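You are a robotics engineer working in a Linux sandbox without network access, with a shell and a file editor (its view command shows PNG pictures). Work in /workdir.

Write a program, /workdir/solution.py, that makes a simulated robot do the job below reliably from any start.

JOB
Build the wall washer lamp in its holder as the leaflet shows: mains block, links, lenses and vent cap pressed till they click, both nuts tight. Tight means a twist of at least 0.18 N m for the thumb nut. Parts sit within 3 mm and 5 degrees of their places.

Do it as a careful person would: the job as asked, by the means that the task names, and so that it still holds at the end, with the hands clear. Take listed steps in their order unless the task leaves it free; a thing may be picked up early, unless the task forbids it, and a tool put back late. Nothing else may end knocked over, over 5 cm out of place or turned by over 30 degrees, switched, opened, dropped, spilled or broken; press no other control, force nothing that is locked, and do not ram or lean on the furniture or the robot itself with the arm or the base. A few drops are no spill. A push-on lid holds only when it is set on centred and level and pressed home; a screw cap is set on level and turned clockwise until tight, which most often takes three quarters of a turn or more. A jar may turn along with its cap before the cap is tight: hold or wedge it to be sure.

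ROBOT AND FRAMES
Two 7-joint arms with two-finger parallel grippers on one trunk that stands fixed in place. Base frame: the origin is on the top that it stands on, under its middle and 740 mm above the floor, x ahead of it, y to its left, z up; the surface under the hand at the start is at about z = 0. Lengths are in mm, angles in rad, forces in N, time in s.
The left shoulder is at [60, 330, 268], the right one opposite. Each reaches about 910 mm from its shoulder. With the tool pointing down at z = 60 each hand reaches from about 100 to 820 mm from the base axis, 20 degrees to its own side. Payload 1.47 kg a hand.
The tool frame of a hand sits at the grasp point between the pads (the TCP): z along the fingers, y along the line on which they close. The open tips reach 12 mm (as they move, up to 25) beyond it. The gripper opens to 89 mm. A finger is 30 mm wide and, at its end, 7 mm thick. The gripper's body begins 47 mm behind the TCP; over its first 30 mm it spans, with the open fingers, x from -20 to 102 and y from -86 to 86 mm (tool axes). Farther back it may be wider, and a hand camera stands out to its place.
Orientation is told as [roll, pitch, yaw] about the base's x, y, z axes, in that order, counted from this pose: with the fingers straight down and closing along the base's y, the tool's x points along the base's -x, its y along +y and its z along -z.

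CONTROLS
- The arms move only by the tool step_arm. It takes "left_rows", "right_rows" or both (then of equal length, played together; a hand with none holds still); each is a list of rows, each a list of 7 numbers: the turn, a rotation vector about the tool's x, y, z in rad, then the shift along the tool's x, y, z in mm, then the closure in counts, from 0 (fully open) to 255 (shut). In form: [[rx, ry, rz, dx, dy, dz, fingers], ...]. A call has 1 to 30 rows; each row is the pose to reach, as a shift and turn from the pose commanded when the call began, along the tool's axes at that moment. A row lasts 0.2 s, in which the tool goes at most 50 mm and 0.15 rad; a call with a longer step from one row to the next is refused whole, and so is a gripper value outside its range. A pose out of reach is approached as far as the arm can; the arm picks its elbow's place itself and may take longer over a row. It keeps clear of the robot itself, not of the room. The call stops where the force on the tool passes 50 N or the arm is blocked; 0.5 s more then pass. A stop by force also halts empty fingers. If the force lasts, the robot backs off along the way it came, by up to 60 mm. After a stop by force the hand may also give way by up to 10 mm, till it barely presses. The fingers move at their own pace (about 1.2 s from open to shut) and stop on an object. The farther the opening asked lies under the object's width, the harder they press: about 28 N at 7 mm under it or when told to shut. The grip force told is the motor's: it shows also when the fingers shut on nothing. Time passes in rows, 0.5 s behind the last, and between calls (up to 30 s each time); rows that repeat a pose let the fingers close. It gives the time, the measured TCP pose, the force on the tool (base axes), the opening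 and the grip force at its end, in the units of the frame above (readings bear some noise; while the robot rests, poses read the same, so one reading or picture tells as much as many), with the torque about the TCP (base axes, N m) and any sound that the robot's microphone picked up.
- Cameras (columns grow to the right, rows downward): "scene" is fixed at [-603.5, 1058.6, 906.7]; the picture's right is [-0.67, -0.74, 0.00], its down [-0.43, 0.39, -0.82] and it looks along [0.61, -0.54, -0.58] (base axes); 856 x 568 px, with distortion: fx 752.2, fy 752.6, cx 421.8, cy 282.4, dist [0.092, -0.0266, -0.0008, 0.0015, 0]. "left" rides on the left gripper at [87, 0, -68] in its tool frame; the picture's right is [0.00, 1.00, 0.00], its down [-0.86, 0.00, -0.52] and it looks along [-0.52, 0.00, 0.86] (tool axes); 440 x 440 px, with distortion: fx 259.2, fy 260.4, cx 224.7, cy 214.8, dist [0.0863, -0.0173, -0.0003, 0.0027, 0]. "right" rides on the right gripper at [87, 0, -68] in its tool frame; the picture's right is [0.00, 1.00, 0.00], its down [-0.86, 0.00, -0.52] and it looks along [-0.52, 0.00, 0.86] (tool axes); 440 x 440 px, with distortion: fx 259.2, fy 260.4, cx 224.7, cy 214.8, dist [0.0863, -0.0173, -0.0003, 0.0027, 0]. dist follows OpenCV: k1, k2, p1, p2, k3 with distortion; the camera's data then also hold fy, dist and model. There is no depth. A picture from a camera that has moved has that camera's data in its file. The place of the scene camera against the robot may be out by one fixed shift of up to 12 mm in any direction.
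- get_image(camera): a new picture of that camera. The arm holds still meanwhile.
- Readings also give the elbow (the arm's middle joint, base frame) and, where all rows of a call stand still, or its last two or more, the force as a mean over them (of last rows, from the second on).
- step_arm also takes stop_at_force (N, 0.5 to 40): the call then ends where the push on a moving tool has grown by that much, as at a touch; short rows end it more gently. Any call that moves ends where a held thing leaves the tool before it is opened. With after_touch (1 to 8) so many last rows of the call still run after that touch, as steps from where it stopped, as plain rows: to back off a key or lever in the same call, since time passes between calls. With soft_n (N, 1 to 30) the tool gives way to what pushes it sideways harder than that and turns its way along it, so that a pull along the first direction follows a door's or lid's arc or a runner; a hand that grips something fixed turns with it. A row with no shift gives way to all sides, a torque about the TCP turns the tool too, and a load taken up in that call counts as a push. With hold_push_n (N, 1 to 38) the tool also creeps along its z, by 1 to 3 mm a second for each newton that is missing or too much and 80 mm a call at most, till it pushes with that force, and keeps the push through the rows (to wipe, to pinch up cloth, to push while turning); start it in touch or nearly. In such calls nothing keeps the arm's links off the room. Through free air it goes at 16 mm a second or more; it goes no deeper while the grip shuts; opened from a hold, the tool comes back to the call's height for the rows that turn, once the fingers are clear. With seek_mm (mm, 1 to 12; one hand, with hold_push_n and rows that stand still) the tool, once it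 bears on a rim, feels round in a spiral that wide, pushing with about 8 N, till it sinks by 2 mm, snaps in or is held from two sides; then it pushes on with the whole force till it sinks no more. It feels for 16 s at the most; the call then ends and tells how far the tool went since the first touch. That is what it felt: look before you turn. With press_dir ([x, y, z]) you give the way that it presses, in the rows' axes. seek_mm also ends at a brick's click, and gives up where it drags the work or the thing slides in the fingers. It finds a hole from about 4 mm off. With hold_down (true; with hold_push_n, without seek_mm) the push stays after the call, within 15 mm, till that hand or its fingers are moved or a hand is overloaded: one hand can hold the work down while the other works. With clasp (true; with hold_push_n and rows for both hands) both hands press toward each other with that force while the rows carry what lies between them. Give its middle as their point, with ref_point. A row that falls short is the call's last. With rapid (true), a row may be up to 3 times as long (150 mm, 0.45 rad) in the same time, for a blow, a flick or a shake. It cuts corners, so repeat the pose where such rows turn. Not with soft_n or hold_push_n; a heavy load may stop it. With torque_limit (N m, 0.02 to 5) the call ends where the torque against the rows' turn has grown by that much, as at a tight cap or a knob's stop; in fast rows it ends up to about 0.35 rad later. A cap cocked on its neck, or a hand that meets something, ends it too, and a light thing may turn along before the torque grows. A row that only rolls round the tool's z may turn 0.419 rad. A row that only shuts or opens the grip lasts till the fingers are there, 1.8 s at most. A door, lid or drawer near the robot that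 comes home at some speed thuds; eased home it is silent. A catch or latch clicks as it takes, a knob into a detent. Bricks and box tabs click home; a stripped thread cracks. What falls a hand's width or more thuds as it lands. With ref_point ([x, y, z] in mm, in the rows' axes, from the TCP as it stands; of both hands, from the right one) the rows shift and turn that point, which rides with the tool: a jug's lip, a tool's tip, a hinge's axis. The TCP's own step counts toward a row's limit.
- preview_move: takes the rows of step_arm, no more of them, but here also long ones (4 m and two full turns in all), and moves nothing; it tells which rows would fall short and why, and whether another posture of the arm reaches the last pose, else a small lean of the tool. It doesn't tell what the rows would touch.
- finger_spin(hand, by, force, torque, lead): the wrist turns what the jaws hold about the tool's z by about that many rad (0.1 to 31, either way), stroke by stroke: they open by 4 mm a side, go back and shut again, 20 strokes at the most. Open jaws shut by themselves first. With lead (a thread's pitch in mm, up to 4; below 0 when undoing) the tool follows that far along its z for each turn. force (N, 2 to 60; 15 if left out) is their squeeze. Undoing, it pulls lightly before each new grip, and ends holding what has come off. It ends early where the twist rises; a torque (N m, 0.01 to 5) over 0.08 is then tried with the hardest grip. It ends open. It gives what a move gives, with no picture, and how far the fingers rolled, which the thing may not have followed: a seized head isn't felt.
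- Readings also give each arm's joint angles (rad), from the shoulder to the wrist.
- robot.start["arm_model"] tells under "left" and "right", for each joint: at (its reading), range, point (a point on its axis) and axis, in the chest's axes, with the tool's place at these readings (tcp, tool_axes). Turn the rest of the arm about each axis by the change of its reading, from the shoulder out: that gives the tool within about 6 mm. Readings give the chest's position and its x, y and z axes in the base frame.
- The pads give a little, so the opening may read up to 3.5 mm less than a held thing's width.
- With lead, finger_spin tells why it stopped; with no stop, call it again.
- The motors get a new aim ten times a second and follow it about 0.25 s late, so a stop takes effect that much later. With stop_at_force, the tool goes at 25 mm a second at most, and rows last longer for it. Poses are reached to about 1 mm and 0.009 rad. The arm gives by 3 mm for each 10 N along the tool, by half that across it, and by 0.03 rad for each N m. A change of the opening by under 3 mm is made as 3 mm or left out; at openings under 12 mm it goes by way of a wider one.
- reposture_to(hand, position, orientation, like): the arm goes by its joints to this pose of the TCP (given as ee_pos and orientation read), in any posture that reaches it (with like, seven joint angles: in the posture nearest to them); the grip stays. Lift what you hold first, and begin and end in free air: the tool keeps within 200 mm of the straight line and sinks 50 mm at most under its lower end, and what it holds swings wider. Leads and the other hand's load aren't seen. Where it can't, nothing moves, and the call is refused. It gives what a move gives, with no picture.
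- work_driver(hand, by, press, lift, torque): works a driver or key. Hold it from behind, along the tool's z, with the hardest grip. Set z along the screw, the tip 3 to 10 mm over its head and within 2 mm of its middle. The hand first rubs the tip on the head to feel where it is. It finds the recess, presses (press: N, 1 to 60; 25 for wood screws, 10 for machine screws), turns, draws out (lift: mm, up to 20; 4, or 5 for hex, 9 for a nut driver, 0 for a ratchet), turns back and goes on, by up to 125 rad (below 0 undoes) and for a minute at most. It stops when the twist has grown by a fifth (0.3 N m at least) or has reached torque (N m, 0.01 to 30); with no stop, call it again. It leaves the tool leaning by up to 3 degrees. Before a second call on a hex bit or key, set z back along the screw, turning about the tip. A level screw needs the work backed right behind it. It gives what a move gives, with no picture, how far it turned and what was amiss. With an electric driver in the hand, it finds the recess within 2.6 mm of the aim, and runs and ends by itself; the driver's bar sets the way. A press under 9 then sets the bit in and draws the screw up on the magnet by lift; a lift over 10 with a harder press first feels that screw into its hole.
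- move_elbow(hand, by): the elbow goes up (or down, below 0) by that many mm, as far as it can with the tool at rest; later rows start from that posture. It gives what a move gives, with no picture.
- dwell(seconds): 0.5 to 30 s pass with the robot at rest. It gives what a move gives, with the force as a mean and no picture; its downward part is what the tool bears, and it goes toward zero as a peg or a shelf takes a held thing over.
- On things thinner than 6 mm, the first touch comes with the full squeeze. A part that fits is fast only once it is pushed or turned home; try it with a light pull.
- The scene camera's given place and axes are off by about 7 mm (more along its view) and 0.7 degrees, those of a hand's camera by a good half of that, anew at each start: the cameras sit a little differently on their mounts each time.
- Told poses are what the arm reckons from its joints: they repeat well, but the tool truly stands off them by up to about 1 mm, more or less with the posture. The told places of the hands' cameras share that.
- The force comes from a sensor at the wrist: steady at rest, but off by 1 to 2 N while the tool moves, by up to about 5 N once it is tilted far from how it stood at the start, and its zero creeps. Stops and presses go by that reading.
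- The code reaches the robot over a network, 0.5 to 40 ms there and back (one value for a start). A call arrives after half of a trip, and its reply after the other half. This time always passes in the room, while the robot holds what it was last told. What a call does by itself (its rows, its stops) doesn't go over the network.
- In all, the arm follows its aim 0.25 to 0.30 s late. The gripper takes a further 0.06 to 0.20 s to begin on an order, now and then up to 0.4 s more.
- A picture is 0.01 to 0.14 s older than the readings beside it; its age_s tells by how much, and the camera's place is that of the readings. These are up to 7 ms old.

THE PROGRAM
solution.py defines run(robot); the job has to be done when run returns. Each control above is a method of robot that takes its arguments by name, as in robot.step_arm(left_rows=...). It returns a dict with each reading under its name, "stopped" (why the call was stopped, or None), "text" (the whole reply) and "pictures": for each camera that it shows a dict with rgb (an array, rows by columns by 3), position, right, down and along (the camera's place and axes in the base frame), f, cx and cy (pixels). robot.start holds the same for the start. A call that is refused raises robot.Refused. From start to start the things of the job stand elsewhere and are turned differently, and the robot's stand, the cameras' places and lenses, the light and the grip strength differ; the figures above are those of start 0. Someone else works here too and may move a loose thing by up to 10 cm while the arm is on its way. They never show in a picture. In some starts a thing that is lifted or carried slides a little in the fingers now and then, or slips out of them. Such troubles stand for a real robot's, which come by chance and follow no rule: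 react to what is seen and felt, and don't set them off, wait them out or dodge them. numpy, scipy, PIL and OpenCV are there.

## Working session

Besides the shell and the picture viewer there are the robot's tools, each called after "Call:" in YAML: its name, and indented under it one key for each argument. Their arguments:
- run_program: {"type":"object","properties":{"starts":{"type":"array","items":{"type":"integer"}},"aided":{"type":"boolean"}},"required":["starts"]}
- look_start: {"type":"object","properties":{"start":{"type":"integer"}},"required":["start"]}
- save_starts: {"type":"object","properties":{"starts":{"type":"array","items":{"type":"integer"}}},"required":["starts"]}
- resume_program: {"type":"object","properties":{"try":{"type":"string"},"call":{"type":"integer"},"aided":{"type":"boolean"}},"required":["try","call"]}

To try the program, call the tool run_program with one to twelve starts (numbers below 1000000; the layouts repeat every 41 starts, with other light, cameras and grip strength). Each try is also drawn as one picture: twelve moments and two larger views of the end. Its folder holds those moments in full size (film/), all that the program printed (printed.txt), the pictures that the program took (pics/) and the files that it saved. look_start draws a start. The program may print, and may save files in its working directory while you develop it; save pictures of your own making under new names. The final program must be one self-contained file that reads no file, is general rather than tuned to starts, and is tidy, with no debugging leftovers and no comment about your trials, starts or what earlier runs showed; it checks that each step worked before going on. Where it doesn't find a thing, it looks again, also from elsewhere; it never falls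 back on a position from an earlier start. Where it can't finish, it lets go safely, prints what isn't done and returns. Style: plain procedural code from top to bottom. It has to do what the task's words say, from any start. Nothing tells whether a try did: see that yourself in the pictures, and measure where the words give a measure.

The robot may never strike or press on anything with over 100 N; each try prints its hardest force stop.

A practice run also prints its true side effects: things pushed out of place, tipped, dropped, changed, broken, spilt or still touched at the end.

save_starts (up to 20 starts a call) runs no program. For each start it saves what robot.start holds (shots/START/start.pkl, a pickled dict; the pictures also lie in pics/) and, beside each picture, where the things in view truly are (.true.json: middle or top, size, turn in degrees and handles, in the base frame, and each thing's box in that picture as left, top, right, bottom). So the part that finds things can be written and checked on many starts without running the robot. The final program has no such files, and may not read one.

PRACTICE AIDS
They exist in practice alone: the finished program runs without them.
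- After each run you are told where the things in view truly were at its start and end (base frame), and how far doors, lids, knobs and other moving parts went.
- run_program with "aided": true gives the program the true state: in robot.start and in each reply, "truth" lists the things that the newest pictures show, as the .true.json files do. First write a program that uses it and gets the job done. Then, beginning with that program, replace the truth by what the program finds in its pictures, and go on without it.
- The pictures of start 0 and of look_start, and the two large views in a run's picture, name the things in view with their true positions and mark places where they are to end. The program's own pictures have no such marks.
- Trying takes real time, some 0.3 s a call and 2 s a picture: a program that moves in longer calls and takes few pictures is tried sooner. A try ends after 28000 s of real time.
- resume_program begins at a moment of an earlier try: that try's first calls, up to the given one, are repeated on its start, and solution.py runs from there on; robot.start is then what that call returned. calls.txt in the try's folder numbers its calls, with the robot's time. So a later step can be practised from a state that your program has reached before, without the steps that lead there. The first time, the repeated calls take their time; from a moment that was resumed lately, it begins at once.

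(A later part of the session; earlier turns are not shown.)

View /workdir/v/a.png

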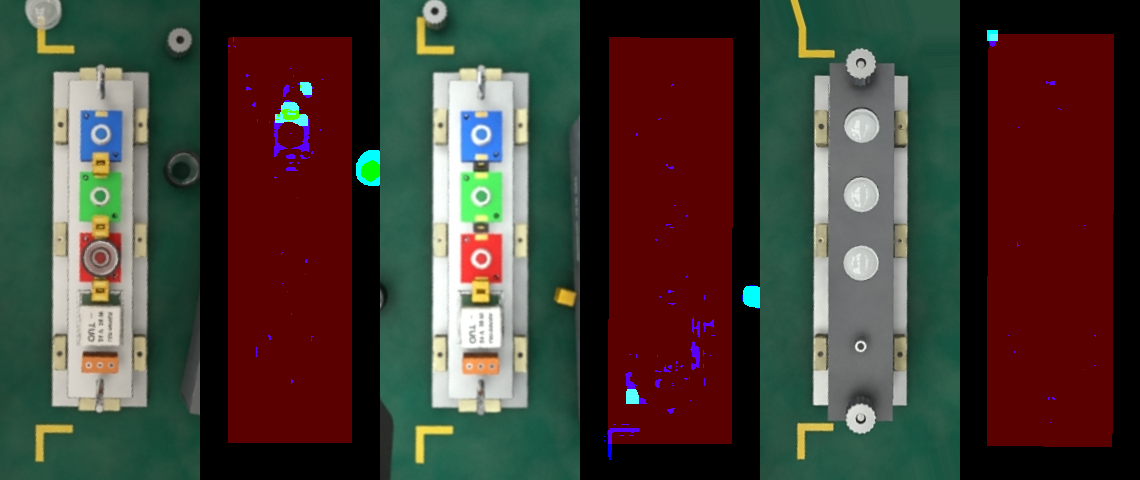

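```bash
cd /workdir && wc -l src/* && cat build.sh && ls runs | tail -20
```

```text
  137 src/1_base.py
  293 src/2_vision.py
  104 src/3_room.py
  292 src/4_arm.py
  235 src/5_find.py
  168 src/6_look.py
  460 src/7_pick.py
  276 src/8_build.py
 1965 total
#!/bin/bash
# ./build.sh            dev build      ./build.sh resume STATE.pkl      ./build.sh final
cd /workdir
if [ "$1" = final ]; then
  cat src/*.py | sed -e '/if not dev_resume(bench):/{n;s/^    //}' | grep -v '#dev$' > solution.py
else
  cat src/*.py dev.py > solution.py
  if [ "$1" = resume ]; then echo "RESUME = '/workdir/$2'" >> solution.py; python3 -c "import pickle;print('call',pickle.load(open('$2','rb'))[0])"; else echo "RESUME = None" >> solution.py; fi
  cp solution.py sol.py
fi
python3 -c "import ast;ast.parse(open('solution.py').read())"
030_start19
030_start31
030_start32
030_start34
030_start35
030_start4
031_start10
031_start3
031_start32
031_start35
032_start14
032_start16
032_start20
032_start21
033_start22
033_start25
033_start26
033_start28
033_start29
033_start30
```

```bash
cd /workdir && cat src/5_find*
```

```text
# ---------------------------------------------------------------- finding things

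SMALL_PARTS = {"driver": 21, "mains block": 9, "red module": 22, "green module": 22, "blue module": 22,
               "link": 8.5, "reflector": 19, "lens": 18.5, "nut": 13, "vent cap": 11}


def spots(view, inside, outside, radius, z):
    """Where a disc of this radius on the level z shows the one colour map and its rim the other,
    as a list of (merit, point), best first."""
    eye, along = view.pose[:3, 3], view.pose[:3, 2]
    height = eye[2] - z
    step = max(height / view.focal[0], radius / 8)
    middle = eye + along * height / max(-along[2], 0.5)
    grid = level_grid(middle, min(1.7 * height, 480), step, z)
    pixels = project(view, grid)
    seen = in_picture(view, pixels).astype(np.float32)
    ticks = np.arange(-int((radius + 14) / step), int((radius + 14) / step) + 1) * step
    out = np.hypot(*np.meshgrid(ticks, ticks)) - radius

    def mean(image, mask):
        return cv2.filter2D(image, -1, (mask / mask.sum()).astype(np.float32), borderType=cv2.BORDER_CONSTANT)

    core, rim = out < 0, (out > 3) & (out < 12)
    merit = (mean(sample(inside, pixels) * seen, core) * mean(sample(outside, pixels) * seen, rim)
             / np.maximum(mean(seen, rim), 0.7))
    peaks = (merit == ndimage.maximum_filter(merit, int(2 * radius / step) | 1)) & (merit > 0.15) & in_clear_sight(view, pixels)
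    found = []
    for value, point in sorted(zip(merit[peaks], grid[peaks]), key=lambda spot: -spot[0]):
        if all(np.linalg.norm(point - other) > radius for _, other in found):
            found.append((value, point))
    return found


def rows_of_three(first, second, third):
    """Poses of the rows of three spots that lie 62 mm apart, one from each list, with their merits."""
    rows = []
    for (a, start), (b, middle), (c, end) in product(first[:14], second[:14], third[:14]):
        if abs(np.linalg.norm(end - start) - 124) < 10 and np.linalg.norm((start + end) / 2 - middle) < 5:
            rows.append((a * b * c, frame(*middle[:2], 0, np.arctan2(*(end - start)[1::-1]))))
    return rows


def dot_spots(view, colour):
    colours = colour_maps(view)
    return spots(view, np.maximum(colours[colour], colours["mat"] * (colour == "green")), colours["pale"], 7.5, PLATE)


def find_lamp(view):
    rows = rows_of_three(*(dot_spots(view, colour) for colour in DOTS))
    return max(rows, key=lambda row: row[0])[1] if rows else None


def find_cover(view):
    """The cover, from its three windows: a list of (merit, pose) with one entry at most."""
    colours, form = colour_maps(view), SHAPES["cover"]
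    windows = spots(view, np.maximum(1 - colours["plain"], ramp(colours["value"], 0.45, 0.3)), colours["plain"], 14, 41.4)
    found = []
    for _, row in rows_of_three(windows, windows, windows):
        pose = row @ frame(-WINDOWS[1])
        body, beyond = (project(view, place(pose, oblong(40, 30, 41.4, x))) for x in (-125, 211))
        shows = [np.mean(sample(colours["plain"], ends) - 0.5) * in_clear_sight(view, ends).mean() for ends in (body, beyond)]
        if shows[0] - shows[1] > 0.2 and mean_at(view, "value", pose, disc(8, 41.4, WINDOWS[1])) < 0.8:
            pose, outline, marks = fit_edges(view, form, pose, (0, 1, 3))
            found.append(((outline + marks) / 2, pose))
    return sorted(found, key=lambda entry: -entry[0])[:1]


def slant(view, point):
    """How far the line of sight to the point is from upright."""
    x, y, z = view.pose[:3, 3] - point
    return np.arctan2(np.hypot(x, y), z)


def overlap(part, other):
    """Whether two sightings would take up the same place."""
    if "cover" in (part.kind, other.kind):
        return part.kind == other.kind
    return distance(part.pose, other.pose) < max(SMALL_PARTS[part.kind] + SMALL_PARTS[other.kind] - 4, 20)


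def hidden(view, obstacles, point):
    """Whether one of the obstacles stands between the camera and the point, or on the point."""
    return gap(obstacles, np.linspace(point, view.pose[:3, 3], 60), 1) < 0


def apartness(view, form, pose):
    """How much of what lies just around a part is the mat or its tape marks (0 to 1)."""
    points, normals, is_mark = model_edges(view, form, pose)
    pixels = project(view, place(pose, points)) + normals * (2 + 3 / pixel_size(view, pose[:3, 3]))
    pixels = pixels[~is_mark & in_clear_sight(view, pixels)]
    colours = colour_maps(view)
    return sample(np.maximum(colours["mat"], colours["yellow"]), pixels).mean() if len(pixels) > 8 else 0.0


def sightings(bench, view, sought):
    """The upright loose parts that a view shows on the mat, as records of kind, pose and merit,
    together with those of the sought ones that no other part explains better."""
    colours = colour_maps(view)
    blockers = bench.tall + lamp_blocks(bench.lamp)[:1]
    covers = [Record(kind="cover", pose=pose, merit=merit) for merit, pose in find_cover(view) if merit > 0.5
              and gap(lamp_blocks(bench.lamp), place(pose, box_surface((-150, 150), (-20, 20), (10, 15), 20))) > 0]
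    covers = sorted(covers + [part for part in sought if part.kind == "cover" and part.merit > 0.5], key=lambda part: -part.merit)[:1]
    for part in covers or [part for part in bench.loose if part.kind == "cover"]:
        blockers = blockers + shape_blocks(SHAPES["cover"], part.pose)
    seen = []
    for kind, radius in SMALL_PARTS.items():
        form = SHAPES[kind]
        ground = np.maximum(colours["mat"], colours["yellow"] * (form.colour != "yellow"))
        for merit, point in spots(view, colours[form.colour], ground, radius, form.height / 2):
            if merit > 0.22 and on_bench(bench, point) and slant(view, point) < 0.96 and not hidden(view, blockers, point):
                merit, pose = locate(view, kind, frame(*point[:2]), 9 + form.radius - radius)
                seen.append(Record(kind=kind, pose=pose, merit=merit * ramp(apartness(view, form, pose), 0.5, 0.8)))
    sought = [part for part in sought if part.kind != "cover"]
    seen = sought + [part for part in seen if not any(part.kind == other.kind and overlap(part, other) for other in sought)]
    parts = []
    for part in sorted(seen, key=lambda part: -part.merit):
        if part.merit > 0.4 and not any(overlap(part, other) for other in parts):
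            parts.append(part)
    for part in parts + covers:
        part.coarseness = pixel_size(view, part.pose[:3, 3])
    return parts + covers


def on_bench(bench, point, within=720):
    along, across, _ = place(inverse(bench.lamp), point)
    return abs(along - LAMP_MIDDLE) < within and abs(across) < 450


def shows_bare(view, part):
    """Whether the view shows that the part is not where it is thought to be."""
    form, colours = SHAPES[part.kind], colour_maps(view)
    pixels = project(view, place(part.pose, form.bodies[0].mean(0) + 0.7 * (form.bodies[0] - form.bodies[0].mean(0))))
    pixels = pixels[in_clear_sight(view, pixels)]
    return len(pixels) > len(form.bodies[0]) / 2 and sample(colours["mat"], pixels).mean() > 0.8


def take_in(bench, view, sought=()):
    """Brings the list of loose parts up to date with a view. Returns the parts that it shows."""
    parts = sightings(bench, view, list(sought))
    bench.loose = [part for part in bench.loose if not shows_bare(view, part)]
    for part in parts:
        rivals = [other for other in bench.loose if overlap(part, other)]
        if all(trust(part) > trust(other) or (other.kind == part.kind and distance(part.pose, other.pose) > 8)
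               for other in rivals):
            bench.loose = [other for other in bench.loose if all(other is not rival for rival in rivals)] + [part]
    return parts


def suspects(bench, view, kind):
    """The patches of this kind's colour and size in a view that no known thing accounts for, each as its points."""
    form, colour = SHAPES[kind], colour_maps(view)[SHAPES[kind].colour]
    eye, level = view.pose[:3, 3], form.height / 2
    grid = level_grid(eye + view.pose[:3, 2] * eye[2] / max(-view.pose[2, 2], 0.5), eye[2], 1.5, level)
    pixels = project(view, grid)
    patches = ((sample(colour, pixels) > 0.5) & in_clear_sight(view, pixels)).astype(np.uint8)
    known = [place(part.pose, SHAPES[part.kind].points) for part in bench.built + bench.loose]
    known += [place(bench.lamp, prism(oblong, (363, 105, 0, LAMP_MIDDLE), (361, 99, PLATE, LAMP_MIDDLE)))]
    for points in known:
        fill_hull(patches, (on_level(view, points, level) - grid[0, 0])[:, :2] / 1.5, 0)
    thinnest = 8 if form.colour == "yellow" else 4
    labels, count = ndimage.label(ndimage.binary_opening(ndimage.binary_fill_holes(patches), np.ones((thinnest, thinnest))))
    found = []
    for label in range(1, count + 1):
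        patch = grid[labels == label]
        middle = patch.mean(0)
        if len(patch) > 50 and np.linalg.norm(patch - middle, axis=1).max() < 1.2 * form.radius + form.height / 2 + 4 \
                and on_bench(bench, middle) and not hidden(view, bench.tall, middle):
            found.append(patch)
    return found


def differences(before, after, grid, zone):
    """Where two views from much the same place differ on a grid, once they are made to match within the zone."""
    old, new = (cv2.GaussianBlur(sample(view.rgb, project(view, grid)), (0, 0), 1.0) for view in (before, after))
    greys = [image.mean(2).astype(np.uint8) for image in (old, new)]
    corners = cv2.goodFeaturesToTrack(greys[0], 200, 0.01, 6, mask=zone)
    warp, _ = cv2.estimateAffinePartial2D(corners, cv2.calcOpticalFlowPyrLK(*greys, corners, None)[0], ransacReprojThreshold=1.5)
    old, new = np.log(cv2.warpAffine(old, warp, zone.shape[::-1], borderMode=cv2.BORDER_REPLICATE) + 25), np.log(new + 25)
    pixels, near = project(after, grid), np.ones((3, 3))
    seen, solid = in_clear_sight(after, pixels), sample(colour_maps(after)["mat"], pixels) < 0.5
    new -= np.median((new - old)[seen & solid], 0).clip(*np.median((new - old)[seen], 0) + [[-0.05], [0.05]])
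    change = np.maximum(new - cv2.dilate(old, near), cv2.erode(old, near) - new).max(2)
    return (seen & solid & (change > 0.09)).astype(np.uint8)


def changes_on_lamp(bench, before, after):
    """The patches on or against the holder that have come since the earlier view, largest first, each as its points."""
    level = 35.0
    grid = level_grid(place(bench.lamp, [LAMP_MIDDLE, 0, 0]), 260, 1.0, level)
    zone = np.zeros(grid.shape[:2], np.uint8)
    holder = place(bench.lamp, prism(oblong, *((376, 114, z, LAMP_MIDDLE) for z in (0, 60))))
    fill_hull(zone, (on_level(after, holder, level) - grid[0, 0])[:, :2])
    changed = differences(before, after, grid, zone)
    for part in bench.loose:
        fill_hull(changed, (on_level(after, place(part.pose, SHAPES[part.kind].points), level) - grid[0, 0])[:, :2], 0)
    solid = ndimage.binary_fill_holes(ndimage.binary_closing(ndimage.binary_opening(changed, np.ones((2, 2))), np.ones((5, 5))))
    labels, count = ndimage.label(ndimage.binary_opening(solid, np.ones((9, 9))))
    if DEV: cv2.imwrite("change_%d.png" % DEV.calls, np.hstack([sample(after.rgb, project(after, grid))[..., ::-1], np.dstack([changed * 255, (labels > 0) * 255, zone * 90])]).astype(np.uint8))  #dev
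    patches, surface = [], lamp_surface(bench)
    for label in range(1, count + 1):
        if zone[labels == label].sum() > 60:
            patch = grid[labels == label]
            rest = next((z for z in range(100, 8, -2) if gap(surface, on_level(after, patch.mean(0)[None], z)) < 8), 8)
            patches.append(on_level(after, patch, rest + 3))
    return sorted(patches, key=len, reverse=True)


def trust(part):
    return part.merit / part.coarseness ** 0.5


def furniture(bench, views):
    """Obstacles for the leaning leaflet and the bin behind the lamp, from the mat that they hide."""
    grid = level_grid(place(bench.lamp, [LAMP_MIDDLE, 0, 0]), 760, 4, 0)
    bare, shown = np.zeros(grid.shape[:2], bool), {"pale": 0, "blue": 0}
    for view in views:
        pixels = project(view, grid)
        seen = in_clear_sight(view, pixels)
        bare |= seen & (sample(colour_maps(view)["mat"], pixels) > 0.7)
        shown = {colour: share + seen * sample(colour_maps(view)[colour], pixels) for colour, share in shown.items()}
    behind = (grid[..., 0] > bench.lamp[0, 3] + 170) & (grid[..., 0] < bench.lamp[0, 3] + 420)
    regions, count = ndimage.label(ndimage.binary_opening(behind & ~bare, np.ones((21, 21))))
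    blocks = []
    for label in range(1, count + 1):
        x, y, _ = grid[regions == label].T
        front = x < np.percentile(x, 1) + 40
        left, right = y[front].max() + 8, y[front].min() - 8
        foot = frame(np.percentile(x, 1) - 8, (left + right) / 2)
        if (shown["blue"][regions == label] > 0.5).mean() > 0.3:
            blocks.append(block(foot @ frame(120), 240, left - right, 130))
        elif left - right > 300:
            blocks += [block(foot @ frame(tilt=0.45) @ frame(100, 0, -60), 200, left - right, 380)]
    return blocks
```

```bash
cd /workdir && cat src/3_room.py src/4_arm.py
```

```text
# ---------------------------------------------------------------- obstacles

MAST_POLE = frame(z=95, tilt=-0.35)


def block(pose, length, width, height, rounding=0.0):
    """A box that stands on the pose, with its upright edges rounded."""
    half = np.array([length, width, height]) / 2
    return Record(centre=place(pose, [0, 0, half[2]]), axes=pose[:3, :3], half=half, rounding=rounding,
                  extent=abs(pose[:3, :3]) @ half)


def pillar(pose, radius, height):
    return block(pose, 2 * radius, 2 * radius, height, radius)


def shape_blocks(form, pose):
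    blocks = []
    for body in form.bodies:
        low, high = body.min(0), body.max(0)
        foot = pose @ frame(*(low + high)[:2] / 2, low[2])
        blocks.append(block(foot, *(high - low), (high - low)[0] / 2 if len(body) > 16 else 0.0))
    return blocks


def robot_blocks(arms):
    """The foot, plate and leaning pole of the mast, and the arms' columns with their flanges and plugs."""
    blocks = [pillar(frame(), 52, 75), block(frame(-25, 0, 70), 192, 64, 32), pillar(MAST_POLE, 27, 700)]
    for arm in arms:
        foot = frame(*arm.shoulder[:2])
        blocks += [pillar(foot, 48, 330), pillar(foot, 63, 12), block(foot @ frame(-60), 90, 60, 60)]
    return blocks


def lamp_blocks(lamp):
    middle = lamp @ frame(LAMP_MIDDLE)
    return ([block(middle, 358, 96, PLATE), block(middle, 360, 102, 6), block(middle, 280, 42, PLATE + 18)]
            + [pillar(lamp @ frame(x), 7, STUD_TOP) for x in STUDS])


def lamp_surface(bench):
    """The holder with its stops and the lamp as far as it is built, without its small pins and ridges."""
    middle = bench.lamp @ frame(LAMP_MIDDLE)
    blocks = [block(middle, 360, 102, 6), block(middle, 328, 66, PLATE), block(middle, 358, 42, 20)]
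    blocks += [block(middle @ frame(x), 36, 96, 20) for x in (-119, 0, 119)]
    blocks += [pillar(bench.lamp @ frame(x), 5, STUD_TOP) for x in STUDS]
    return blocks + [piece for part in bench.built for piece in shape_blocks(SHAPES[part.kind], part.pose)]


def low_obstacles(bench, besides=None):
    """The lamp as far as it is built, and the loose parts."""
    blocks = [] if bench.lamp is None else lamp_blocks(bench.lamp)
    for part in bench.built + bench.loose:
        if part is not besides:
            blocks += shape_blocks(SHAPES[part.kind], part.pose)
    return blocks


def gap(obstacles, points, enough=30.0):
    """The least distance from the points to the obstacles, negative inside one."""
    least, low, high = enough, points.min(0), points.max(0)
    for obstacle in obstacles:
        near, far = obstacle.centre - obstacle.extent - least, obstacle.centre + obstacle.extent + least
        if (far < low).any() or (near > high).any():
            continue
        close = points[((points > near) & (points < far)).all(1)]
        if len(close):
            out = abs((close - obstacle.centre) @ obstacle.axes) - obstacle.half
            flat = out[:, :2] + obstacle.rounding
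            side = np.hypot(*np.maximum(flat, 0).T) + np.minimum(flat.max(1), 0) - obstacle.rounding
            apart = np.hypot(np.maximum(side, 0), np.maximum(out[:, 2], 0)) + np.minimum(np.maximum(side, out[:, 2]), 0)
            least = min(least, apart.min())
            if least < 0:
                break
    return least


def box_surface(x, y, z, spacing):
    """Points on the faces of the box that spans the three ranges."""
    ticks = [np.linspace(low, high, int(np.ceil((high - low) / spacing)) + 1) for low, high in (x, y, z)]
    points = np.stack(np.meshgrid(*ticks), -1).reshape(-1, 3)
    return points[(points == [x[0], y[0], z[0]]).any(1) | (points == [x[1], y[1], z[1]]).any(1)]


def tip_length(opening):
    """How far the fingertips reach beyond the TCP."""
    return np.interp(opening, [0, 19, 33, 44, 54, 68, 88.8], [24.7, 25.1, 24.7, 23.8, 22.3, 19.3, 12.2])


@lru_cache(maxsize=None)
def hand_points(opening):
    """Points on the fingers, the gripper's body, the camera and the wrist, in the hand's frame."""
    half, tip = opening / 2, -tip_length(opening)
    finger = np.vstack([box_surface((-15, 15), (half, half + 7), (tip, tip + 10), 7),
                        box_surface((-15, 15), (half, half + 13), (tip + 10, 20), 10),
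                        *(box_surface((-16, 16), (half, min(half + out, 86)), (z, z + 12), 16)
                          for out, z in ((24, 20), (40, 32), (54, 44), (54, 62)))])
    body = np.vstack([box_surface((-21, 37), (-54, 54), (47, 77), 19), box_surface((-37, 37), (-54, 54), (77, 120), 19),
                      box_surface((-60, -37), (-30, 30), (80, 120), 20), box_surface((76, 110), (-14, 14), (64, 98), 12),
                      box_surface((37, 110), (-20, 20), (98, 125), 20),
                      *(disc(48, z, count=16) for z in range(130, 300, 28))])
    return np.vstack([finger, finger * [1, -1, 1], body])


# ---------------------------------------------------------------- moving the arms

WIDE_OPEN, TRAVEL_HEIGHT = 88.8, 56.0
CAMERA_AHEAD, CAMERA_UP, CAMERA_TILT = 87.0, 68.0, 0.545
UPPER_ARM, FOREARM, WRIST_OFFSET, HAND_LENGTH = 297.7, 351.2, 76.0, 247.0
TIGHTEST_FOLD, EASY_FOLD = 92.0, 138.0


def make_arm(bench, name, side):
    shoulder = np.add(bench.reply["chest position"], bench.reply["arm_model"][name]["point"][0])
    return Record(bench=bench, name=name, side=side, shoulder=shoulder, mount=np.zeros(6),
                  opening=WIDE_OPEN, held=None, parked=False, dead_ends=[])


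def reading(arm, name):
    return np.float64(arm.bench.reply[f"{arm.name}_{name}"])


def hand_pose(arm):
    roll, pitch, yaw = reading(arm, "orientation")
    return frame(*reading(arm, "ee_pos"), yaw, pitch, roll) @ frame(heading=PI)


def angles_of(pose):
    return Rotation.from_matrix(pose[:3, :3]).as_euler("ZYX")


def polar(arm, pose):
    """A hand's pose as bearing and distance from its arm's column, height, wrist turn, tilt and roll."""
    x, y = pose[:2, 3] - arm.shoulder[:2]
    heading, tilt, roll = angles_of(pose)
    bearing = np.arctan2(y, x)
    return np.array([bearing, np.hypot(x, y), pose[2, 3], wrap(heading - bearing), tilt, roll])


def from_polar(arm, bearing, radius, z, turn=0.0, tilt=0.0, roll=0.0):
    x, y = arm.shoulder[:2] + radius * np.array([np.cos(bearing), np.sin(bearing)])
    return frame(x, y, z, bearing + turn, tilt, roll)


def wrist_of(arm, pose):
    """From the shoulder to the wrist joint."""
    up = pose[:3, 2]
    top = pose[:3, 3] + HAND_LENGTH * up - arm.shoulder
    outward = top * [1, 1, 0] - up * (top[:2] @ up[:2])
    return top - WRIST_OFFSET * outward / np.linalg.norm(outward)


def reach_left(arm, pose, fold=TIGHTEST_FOLD, width=WIDE_OPEN):
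    """About how many mm the arm has to spare in this pose, with this width between the fingers; negative where it is
    out of reach, brings the wrist nearer to the shoulder than the fold, or comes too near the mast or a column."""
    wrist = wrist_of(arm, pose)
    span, wider = np.linalg.norm(wrist), min(width + 12, WIDE_OPEN)
    corners = [(width / 2 + 3, 7 - tip_length(width)), (wider / 2 + 3, 7 - tip_length(wider)), (0.3 * wider + 51, 50)]
    points = place(pose, [[0, 0, HAND_LENGTH]] + [[0, side * y, z] for y, z in corners for side in (1, -1)])
    mast = np.outer(np.maximum(points[:, 2] - 80, 0), MAST_POLE[:2, 2])
    column, other = arm.shoulder[:2], arm.shoulder[:2] * [1, -1]
    turn = wrap(heading_of(pose) - np.arctan2(*(pose[:2, 3] - column)[::-1]))
    line, posts = points[0, :2] - column, np.array([mast[0], other]) - column
    apart = np.linalg.norm(posts - np.clip(posts @ line / (line @ line), 0, 1)[:, None] * line, axis=1) - [80, 190]
    near = min(np.hypot(*(points[:, :2] - post)[1:].T).min() - radius for post, radius in ((mast, 69), (column, 87), (other, 87)))
    return min(span - fold, 644 - span, np.hypot(*wrist[:2]) - 40, 150 * (2.6 - abs(turn)), *apart, 2 * near)


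def easy_posture(arm, pose):
    """Joint angles near the pose with the elbow upright over the line to the hand."""
    wrist = wrist_of(arm, pose)
    span = np.linalg.norm(wrist)
    lift = np.arccos(np.clip((UPPER_ARM ** 2 + span ** 2 - FOREARM ** 2) / (2 * UPPER_ARM * span), -1, 1))
    bend = np.arccos(np.clip((span ** 2 - UPPER_ARM ** 2 - FOREARM ** 2) / (2 * UPPER_ARM * FOREARM), -1, 1))
    shoulder, elbow = np.arccos(wrist[2] / span) - lift - 0.177, bend + 0.4
    bearing, _, _, turn, _, _ = polar(arm, pose)
    return [-arm.side * bearing, shoulder, 0.0, elbow, 0.0, PI - shoulder - elbow, arm.side * turn]


def reposture(arm, pose):
    """Goes by the joints to a pose high above the bench. Returns whether the robot found a way."""
    orientation = angles_of(pose @ frame(heading=PI))[::-1]
    try:
        arm.bench.reply = arm.bench.robot.reposture_to(
            hand=arm.name, position=pose[:3, 3].tolist(), orientation=orientation.tolist(),
            like=[float(angle) for angle in easy_posture(arm, pose)])
    except arm.bench.robot.Refused:
        return False
    return True


def has_hold(arm):
    return abs(reading(arm, "grip_width") - arm.held.width) < 4.5


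def rows_to(arm, poses):
    closure = int(np.clip(round(255 * (1 - arm.opening / WIDE_OPEN)), 0, 255))
    steps = inverse(hand_pose(arm)) @ np.array(poses)
    turns = Rotation.from_matrix(steps[:, :3, :3]).as_rotvec()
    for before, turn in zip(turns, turns[1:]):
        if before @ turn < -2:
            turn *= 1 - 2 * PI / np.linalg.norm(turn)
    moves = np.c_[turns, steps[:, :3, 3]] * [1, -1, -1, 1, -1, -1]
    return {f"{arm.name}_rows": [move + [closure] for move in moves.tolist()]}


def can_follow(arm, poses):
    """Whether the robot itself expects the hand to get through these poses."""
    reply = arm.bench.robot.preview_move(**rows_to(arm, poses))
    if "fall short" in reply["text"]: note("preview", polar(arm, poses[-1]), reply["text"][-200:])  #dev
    return "fall short" not in reply["text"]


def play(arm, poses, **options):
    """Moves the hand through the poses, one row for each. Returns why it was stopped, if it was."""
    for first in range(0, len(poses), 22):
        reply = arm.bench.reply = arm.bench.robot.step_arm(**rows_to(arm, poses[first:first + 22]), **options)
        arm.bench.heard += " ".join(line for line in reply["text"].splitlines() if line.startswith("heard"))
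        if arm.held and not has_hold(arm):
            kind, arm.held, arm.bench.lost = arm.held.kind, None, hand_pose(arm)
            arm.bench.fallen.add(kind)
            note("DROP", kind, hand_pose(arm)[:3, 3], reading(arm, "grip_width"), reply["stopped"])  #dev
            raise Failed(f"the {kind} left the fingers")
        if reply["stopped"]:
            return reply["stopped"]
    return None


def set_opening(arm, opening, **options):
    arm.opening = min(opening, WIDE_OPEN)
    play(arm, [hand_pose(arm)] * 2, **options)


def turn_between(a, b):
    return np.arccos(np.clip((np.trace(a[:3, :3].T @ b[:3, :3]) - 1) / 2, -1, 1))


def arc(arm, start, end, bulge=0.0, stride=40.0):
    """Poses from start to end, a stride apart at most, that swing round the arm's column."""
    first, last = polar(arm, start), polar(arm, end)

    def at(parts):
        return [from_polar(arm, *(first + (last - first) * t + [0, bulge * np.sin(PI * t), 0, 0, 0, 0])) for t in parts]

    coarse = at(np.linspace(0, 1, 9))
    pace = max(max(np.linalg.norm(b[:3, 3] - a[:3, 3]) / stride, turn_between(a, b) / (0.13 * stride / 40))
               for a, b in zip(coarse, coarse[1:]))
    steps = np.r_[0.5, np.ones(int(8 * pace)), 0.5]
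    return at(np.cumsum(steps) / steps.sum())


def carried_points(arm):
    """Points on the hand and on what it holds, with the fingers anywhere on their way to the opening asked."""
    opening = reading(arm, "grip_width")
    if arm.held:
        hull = SHAPES[arm.held.kind].points
        return np.vstack([hand_points(round(opening)), place(arm.held.in_hand, box_surface(*zip(hull.min(0), hull.max(0)), 9))])
    openings = np.linspace(opening, arm.opening, int(np.ceil(abs(opening - arm.opening) / 30 - 0.1)) + 1)
    return np.vstack([hand_points(round(between)) for between in openings])


def is_free(bench, poses, points, room, besides=None):
    """Whether the points keep this much room from the bench and what lies on it, in all the poses."""
    cloud = np.vstack([place(pose, points) for pose in poses])
    return (cloud[:, 2].min() > room and gap(bench.tall, cloud, 1) > 0
            and gap(low_obstacles(bench, besides), cloud, room + 1) > room)


def at_least(pose, z):
    return shifted(pose, z=max(z - pose[2, 3], 0))


def drawn_back(pose):
    """A hand that leans under a column to grip is drawn back along its fingers before it goes straight up."""
    tilt = tilt_of(pose)
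    return pose @ frame(z=55 * (tilt > 0.15 or (-0.75 < tilt < -0.15 and pose[2, 3] < 100)))


def free_ways(arm, goal):
    """Free ways to the goal, lowest first, as legs: back and up, round the column, down and in."""
    start, points = hand_pose(arm), carried_points(arm)
    out, back = (drawn_back(pose) if is_free(arm.bench, [drawn_back(pose)], points, 1) else pose for pose in (start, goal))
    for level in min(out[2, 3], back[2, 3]) + np.r_[0:120:15, 120:390:45]:
        rise, fall = at_least(out, level), at_least(back, level)
        if gap(arm.bench.tall, place(fall, points), 1) < 0:
            return
        if min(place(pose, points)[:, 2].min() for pose in (rise, fall)) < TRAVEL_HEIGHT \
                or not is_free(arm.bench, [fall], points, 10):
            continue
        for bulge in (0, 70, -70, 140):
            poses = arc(arm, rise, fall, bulge, 18)
            spare = [reach_left(arm, pose, width=arm.opening) for pose in [rise] + poses]
            if min(spare) > min(spare[0], spare[-1], 0) - 4 and spare[-1] > -8 and is_free(arm.bench, poses, points, 10):
                yield [(start, out, 0), (out, rise, 0), (rise, fall, bulge), (fall, back, 0), (back, goal, 0)]


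def go(arm, goal, onward=()):
    """Takes a free way to the goal after which the onward poses are in reach too. Returns whether it got there."""
    for legs in islice(free_ways(arm, goal), 5):
        (_, out, _), (_, rise, _), swing, (fall, back, _), _ = legs
        poses = arc(arm, *swing)
        if can_follow(arm, [out, rise] + poses[::len(poses) // 16 + 1] + [fall, back, goal, *onward]):
            break
    else:
        return False
    for start, end, bulge in legs:
        if np.linalg.norm(end[:3, 3] - start[:3, 3]) > 0.5 or turn_between(start, end) > 0.01:
            stopped = play(arm, arc(arm, start, end, bulge, 30 if arm.held else 42) + [end])
            if stopped or np.linalg.norm(hand_pose(arm)[:3, 3] - end[:3, 3]) > 6:
                note("TROUBLE go", stopped, hand_pose(arm)[:3, 3] - end[:3, 3])  #dev
                return False
    return True


def straighten(arm, bearing):
    """Takes the hand high over the bench near this bearing, with the elbow over the line to it."""
    note("straighten", arm.name, reading(arm, "joint angles"))  #dev
    here, bearing = (arm.side * max(arm.side * angle, -1.1) for angle in (polar(arm, hand_pose(arm))[0], bearing))
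    if not go(arm, from_polar(arm, here, 320, 330)):
        rise(arm, max(200 - hand_pose(arm)[2, 3], 1))
    for between in np.linspace(here, bearing, int(abs(bearing - here) / 1.3) + 2)[1:]:
        reposture(arm, from_polar(arm, between, 320, 330))


def parking_pose(arm):
    return from_polar(arm, arm.side * 1.15, 320, 330)


def park(arm):
    if not arm.parked and (not go(arm, parking_pose(arm)) or abs(reading(arm, "joint angles")[2]) > 0.3):
        straighten(arm, arm.side * 1.15)
    arm.parked = True


def ruled_out(arm, pose, within):
    """Whether the arm has already failed to get to much the same pose."""
    return any(np.linalg.norm(pose[:3, 3] - other[:3, 3]) < within and turn_between(pose, other) < 0.12 for other in arm.dead_ends)


def reaches(arm, goal, *onward):
    """Takes the hand to the goal through free air, with the other arm out of the way. Returns whether it found a way."""
    for other in arm.bench.arms:
        if other is not arm:
            park(other)
    arm.parked = False
    bearing, radius = polar(arm, goal)[:2]
    askew = abs(reading(arm, "joint angles")[2]) + abs(bearing - polar(arm, hand_pose(arm))[0]) / 2
    if (radius > 240 or askew < 0.8 or arm.held) and go(arm, goal, onward):
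        return True
    if askew > 0.3:
        straighten(arm, bearing)
        if go(arm, goal, onward):
            return True
    arm.dead_ends += [goal, *onward]
    return False


def travel(arm, goal, *onward):
    if not reaches(arm, goal, *onward):
        raise Failed(f"the {arm.name} hand has no free way")


def settle(arm, goal, within=0.3, lever=40.0):
    """Corrects the hand's pose till it is off sideways by less than this, also at the lever's end."""
    for _ in range(5):
        pose = hand_pose(arm)
        tips = place(pose, [0, 0, -25]) - place(goal, [0, 0, -25])
        twist = lever * abs(wrap(heading_of(pose) - heading_of(goal)))
        if max(np.hypot(*tips[:2]), twist, abs(tips[2]) / 3, 25 * turn_between(pose, goal)) < within:
            return
        play(arm, [goal] * 2)


def height_over(arm, goal):
    return hand_pose(arm)[2, 3] - goal[2, 3]


def glide(arm, shift, force, stride):
    """Shifts the hand in a straight line, or till it touches something. Returns whether it did."""
    pose, count = hand_pose(arm), int(np.clip(np.ceil(np.linalg.norm(shift) / stride), 1, 22))
    return play(arm, [shifted(pose, *np.multiply(shift, k / count)) for k in range(1, count + 1)], stop_at_force=force) is not None


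def lower(arm, depth, force=4.0, stride=1.0):
    return glide(arm, [0, 0, -depth], force, stride)


def rise(arm, height, stride=12.0):
    pose = hand_pose(arm)
    play(arm, [shifted(pose, z=step) for step in np.linspace(0, height, int(np.ceil(height / stride)) + 1)[1:]])


def take_view(arm):
    return make_view(arm.bench.robot.get_image(camera=arm.name)["pictures"][arm.name], arm.mount)
```

```bash
cd /workdir && cat src/6_look.py
```

```text
# ---------------------------------------------------------------- looking around

def overhead_views(arm, bearings, radius, height):
    """Views straight down from places on a circle round the arm's column."""
    bench = arm.bench
    for bearing in bearings:
        camera = from_polar(arm, arm.side * np.radians(bearing), radius, height, tilt=-CAMERA_TILT)
        pose = camera @ frame(-CAMERA_AHEAD, 0, -CAMERA_UP)
        if (bench.lamp is None or on_bench(bench, camera[:3, 3], 680)) and reach_left(arm, pose) > 0 and reaches(arm, pose):
            yield take_view(arm)


def viewpoints(arm, point, heading):
    """Free hand poses from which the camera shows the point, the nearest and steepest views with this heading first."""
    bearing, poses = polar(arm, frame(*point))[0], []
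    for turned, back, aside, height in product((heading, bearing, bearing + 1.3, bearing - 1.3),
                                               (68, 45, 20, -10, -40, -80, -125), (0, 45, -45, 90, -90, 130, -130),
                                               (55, 80, 110, 150, 200, 260)):
        out, up = np.hypot(CAMERA_AHEAD - back, aside), CAMERA_UP + height
        if abs(aside) < 0.5 * up and out < 0.85 * up:
            poses.append((up + out + 45 * abs(wrap(turned - heading)), frame(*point, turned) @ frame(-back, aside, height)))
    for _, pose in sorted(poses, key=lambda entry: entry[0]):
        if reach_left(arm, pose, EASY_FOLD) > 0 and polar(arm, pose)[1] > 195 and not ruled_out(arm, pose, 25) \
                and is_free(arm.bench, [pose], hand_points(89), 12):
            yield pose


def look_at(arm, point, heading):
    """A view of the point from close by, or None where the arm finds no place for it."""
    arm.opening = WIDE_OPEN
    for pose in islice(viewpoints(arm, point, heading), 4):
        if reaches(arm, pose):
            return take_view(arm)
    return None


def overview_poses(arm):
    """Hand poses from which the camera shows the whole lamp, or most of it, the best first."""
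    middle = arm.bench.lamp @ frame(LAMP_MIDDLE)
    area, poses = place(middle, box_surface((-200, 200), (-65, 65), (0, 60), 40)), []
    for height, turn, tilt, ahead in product((330, 390, 450), (0, 0.7, -0.7, 1.4, -1.4), (0, -0.27, -0.54), range(-120, 200, 40)):
        camera = frame(*middle[:2, 3], height, polar(arm, middle)[0] + turn) @ frame(ahead, tilt=tilt)
        up, left, back = place(inverse(camera @ frame(tilt=CAMERA_TILT)), area).T
        shown = (np.maximum(abs(up), abs(left)) < -0.78 * back) & clear_of_gripper(left / back, up / back)
        poses.append((height + abs(ahead) + 25 * abs(turn) - 1500 * shown.mean(), camera @ frame(-CAMERA_AHEAD, 0, -CAMERA_UP)))
    return (pose for _, pose in sorted(poses, key=lambda entry: entry[0])
            if reach_left(arm, pose, EASY_FOLD) > 15 and is_free(arm.bench, [pose], hand_points(89), 12))


def still_view(arm, pose):
    """The view with the open hand at rest in this pose, or None where the arm finds no way to it."""
    arm.opening = WIDE_OPEN
    if not reaches(arm, pose):
        return None
    play(arm, [pose] * 2)
    return take_view(arm)


def remember_lamp(arm):
    """Keeps a picture of the whole lamp, to tell later whether something has fallen on it."""
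    views = (Record(arm=arm, pose=pose, view=still_view(arm, pose)) for pose in islice(overview_poses(arm), 4))
    arm.bench.overview = next((overview for overview in views if overview.view), None)


def strays_on_lamp(bench):
    """The patches that have come to lie on or against the lamp since it was last pictured."""
    last = bench.overview
    view = last and still_view(last.arm, last.pose)
    return changes_on_lamp(bench, last.view, view) if view else []


def measure(view, form, guess, spread=2.0):
    """Fits a shape that lies within a few mm of the guess, keeping its heading. Returns (merit, pose)."""
    fits = [fit_edges(view, form, shifted(guess, x, y), (0, 1), (3, 2, 1.5, 1.5))
            for x, y in spread * np.array([(0, 0), (1, 0), (-1, 0), (0, 1), (0, -1)])]
    return max(((0.6 * outline + 0.4 * marks - 0.02 * distance(pose, guess), pose) for pose, outline, marks in fits),
               key=lambda fit: fit[0])


def dot_sightings(view, lamp):
    """The pixels at which a view shows the coloured dots, with their places along the lamp."""
    found = []
    for colour, x in DOTS.items():
        expected = place(lamp, [x, 0, PLATE])
        near = [point for merit, point in dot_spots(view, colour) if merit > 0.4 and np.linalg.norm(point - expected) < 28]
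        if near:
            pose, outline, _ = fit_edges(view, SHAPES["dot"], frame(*near[0]), (0, 1))
            if outline > 0.6 and in_clear_sight(view, project(view, place(pose, disc(10, 0)))).all():
                found.append((view, x, project(view, pose[:3, 3])))
    return found


def calibrate(arm):
    """Finds how the camera truly sits on the hand, and where this arm reckons the lamp to be,
    from views of the dots with the hand turned several ways."""
    bench, found = arm.bench, []
    dots = [place(bench.lamp, [x, 0, PLATE]) for x in DOTS.values()]
    dots.sort(key=lambda dot: abs(polar(arm, frame(*dot))[1] - 380))
    for turn, back, height in ((0, -20, 190), (-1.9, -20, 190), (-1.9, 35, 85), (0, 35, 85), (1.9, 35, 85), (1.9, -20, 190)):
        poses = [frame(*dot, polar(arm, frame(*dot))[0] + turn * share) @ frame(-back, 0, height)
                 for share in (1, 0.8) for dot in dots]
        poses = [pose for pose in poses if reach_left(arm, pose, EASY_FOLD) > 0 and is_free(bench, [pose], hand_points(89), 12)]
        if any(reaches(arm, pose) for pose in poses[:3]):
            found += dot_sightings(take_view(arm), bench.lamp)
    if len({id(view) for view, _, _ in found}) < 4 or len({x for _, x, _ in found}) < 2:
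        raise Failed(f"the {arm.name} camera does not see the lamp's dots")

    def misses(values):
        lamp, errors = frame(*values[6:8], 0, values[8]), [values[:3] / 30, values[3:6] * 10]
        for view, x, pixel in found:
            view.pose = view.told @ frame(*values[:6])
            errors.append(project(view, place(lamp, [x, 0, PLATE])) - pixel)
        return np.concatenate(errors)

    fit = least_squares(misses, np.r_[arm.mount, bench.lamp[:2, 3], heading_of(bench.lamp)], x_scale="jac")
    fit = least_squares(misses, fit.x, x_scale="jac", loss="soft_l1", f_scale=0.5)
    note("calibrated", arm.name, len(found), fit.x[:3], np.degrees(fit.x[3:6]), fit.x[6:8], np.degrees(fit.x[8]), np.std(fit.fun[6:]), abs(fit.fun[6:]).max())  #dev
    arm.mount = fit.x[:6]
    arm.lamp = bench.lamp = frame(*fit.x[6:8], 0, fit.x[8])


def survey(bench):
    """Finds the lamp, the furniture and the loose parts, and calibrates both cameras."""
    for arm in bench.arms + bench.arms[:1]:
        if not arm.parked:
            arm.parked = reposture(arm, parking_pose(arm))
    views = []
    for radius, height in ((370, 440), (300, 400)):
        for arm in bench.arms:
            for view in overhead_views(arm, (-75, -40, -5, 30, 65, 100), radius, height):
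                views.append((arm, view))
                if bench.lamp is None:
                    bench.lamp = find_lamp(view)
        if bench.lamp is not None:
            break
    else:
        raise Failed("the lamp's base is not to be seen")
    bench.tall = robot_blocks(bench.arms) + furniture(bench, [view for _, view in views])
    for arm in bench.arms[::-1]:
        calibrate(arm)
    for arm, view in views:
        view.pose = view.told @ frame(*arm.mount)
    bench.tall = robot_blocks(bench.arms) + furniture(bench, [view for _, view in views])
    for _, view in views:
        take_in(bench, view)
    remember_lamp(bench.arms[0])
    note("loose", [(part.kind, part.pose[:2, 3].round(1).tolist(), round(float(part.merit), 2)) for part in bench.loose])  #dev


def of_kind(bench, kind):
    return [part for part in bench.loose if part.kind == kind]


def examine(bench, view, kind, guess, expected=None):
    """Takes in a close view of the place where a part is thought to lie. Returns the part, if it is there."""
    if kind == "cover":
        pose, outline, marks = fit_edges(view, SHAPES[kind], guess, (0, 1, 3), (9, 6, 4, 3, 2, 1.5))
        merit = min(outline, marks)
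    elif kind in bench.fallen:
        merit, pose = identify(view, kind, [*place(guess, SHAPES[kind].points.mean(0))[:2], 0], 24, expected)
    else:
        merit, pose = locate(view, kind, guess, 18)
    sought = [Record(kind=kind, pose=pose, merit=merit)]
    seen = [part for part in take_in(bench, view, sought) if part.kind == kind and distance(part.pose, guess) < 35]
    note("looked", kind, guess[:2, 3], [(part.pose[:2, 3], np.degrees(lean_of(part.pose)), part.merit, truth_off(part.pose, kind)) for part in seen], [part.merit for part in sought])  #dev
    return min(seen, key=lambda part: distance(part.pose, guess), default=None)
```

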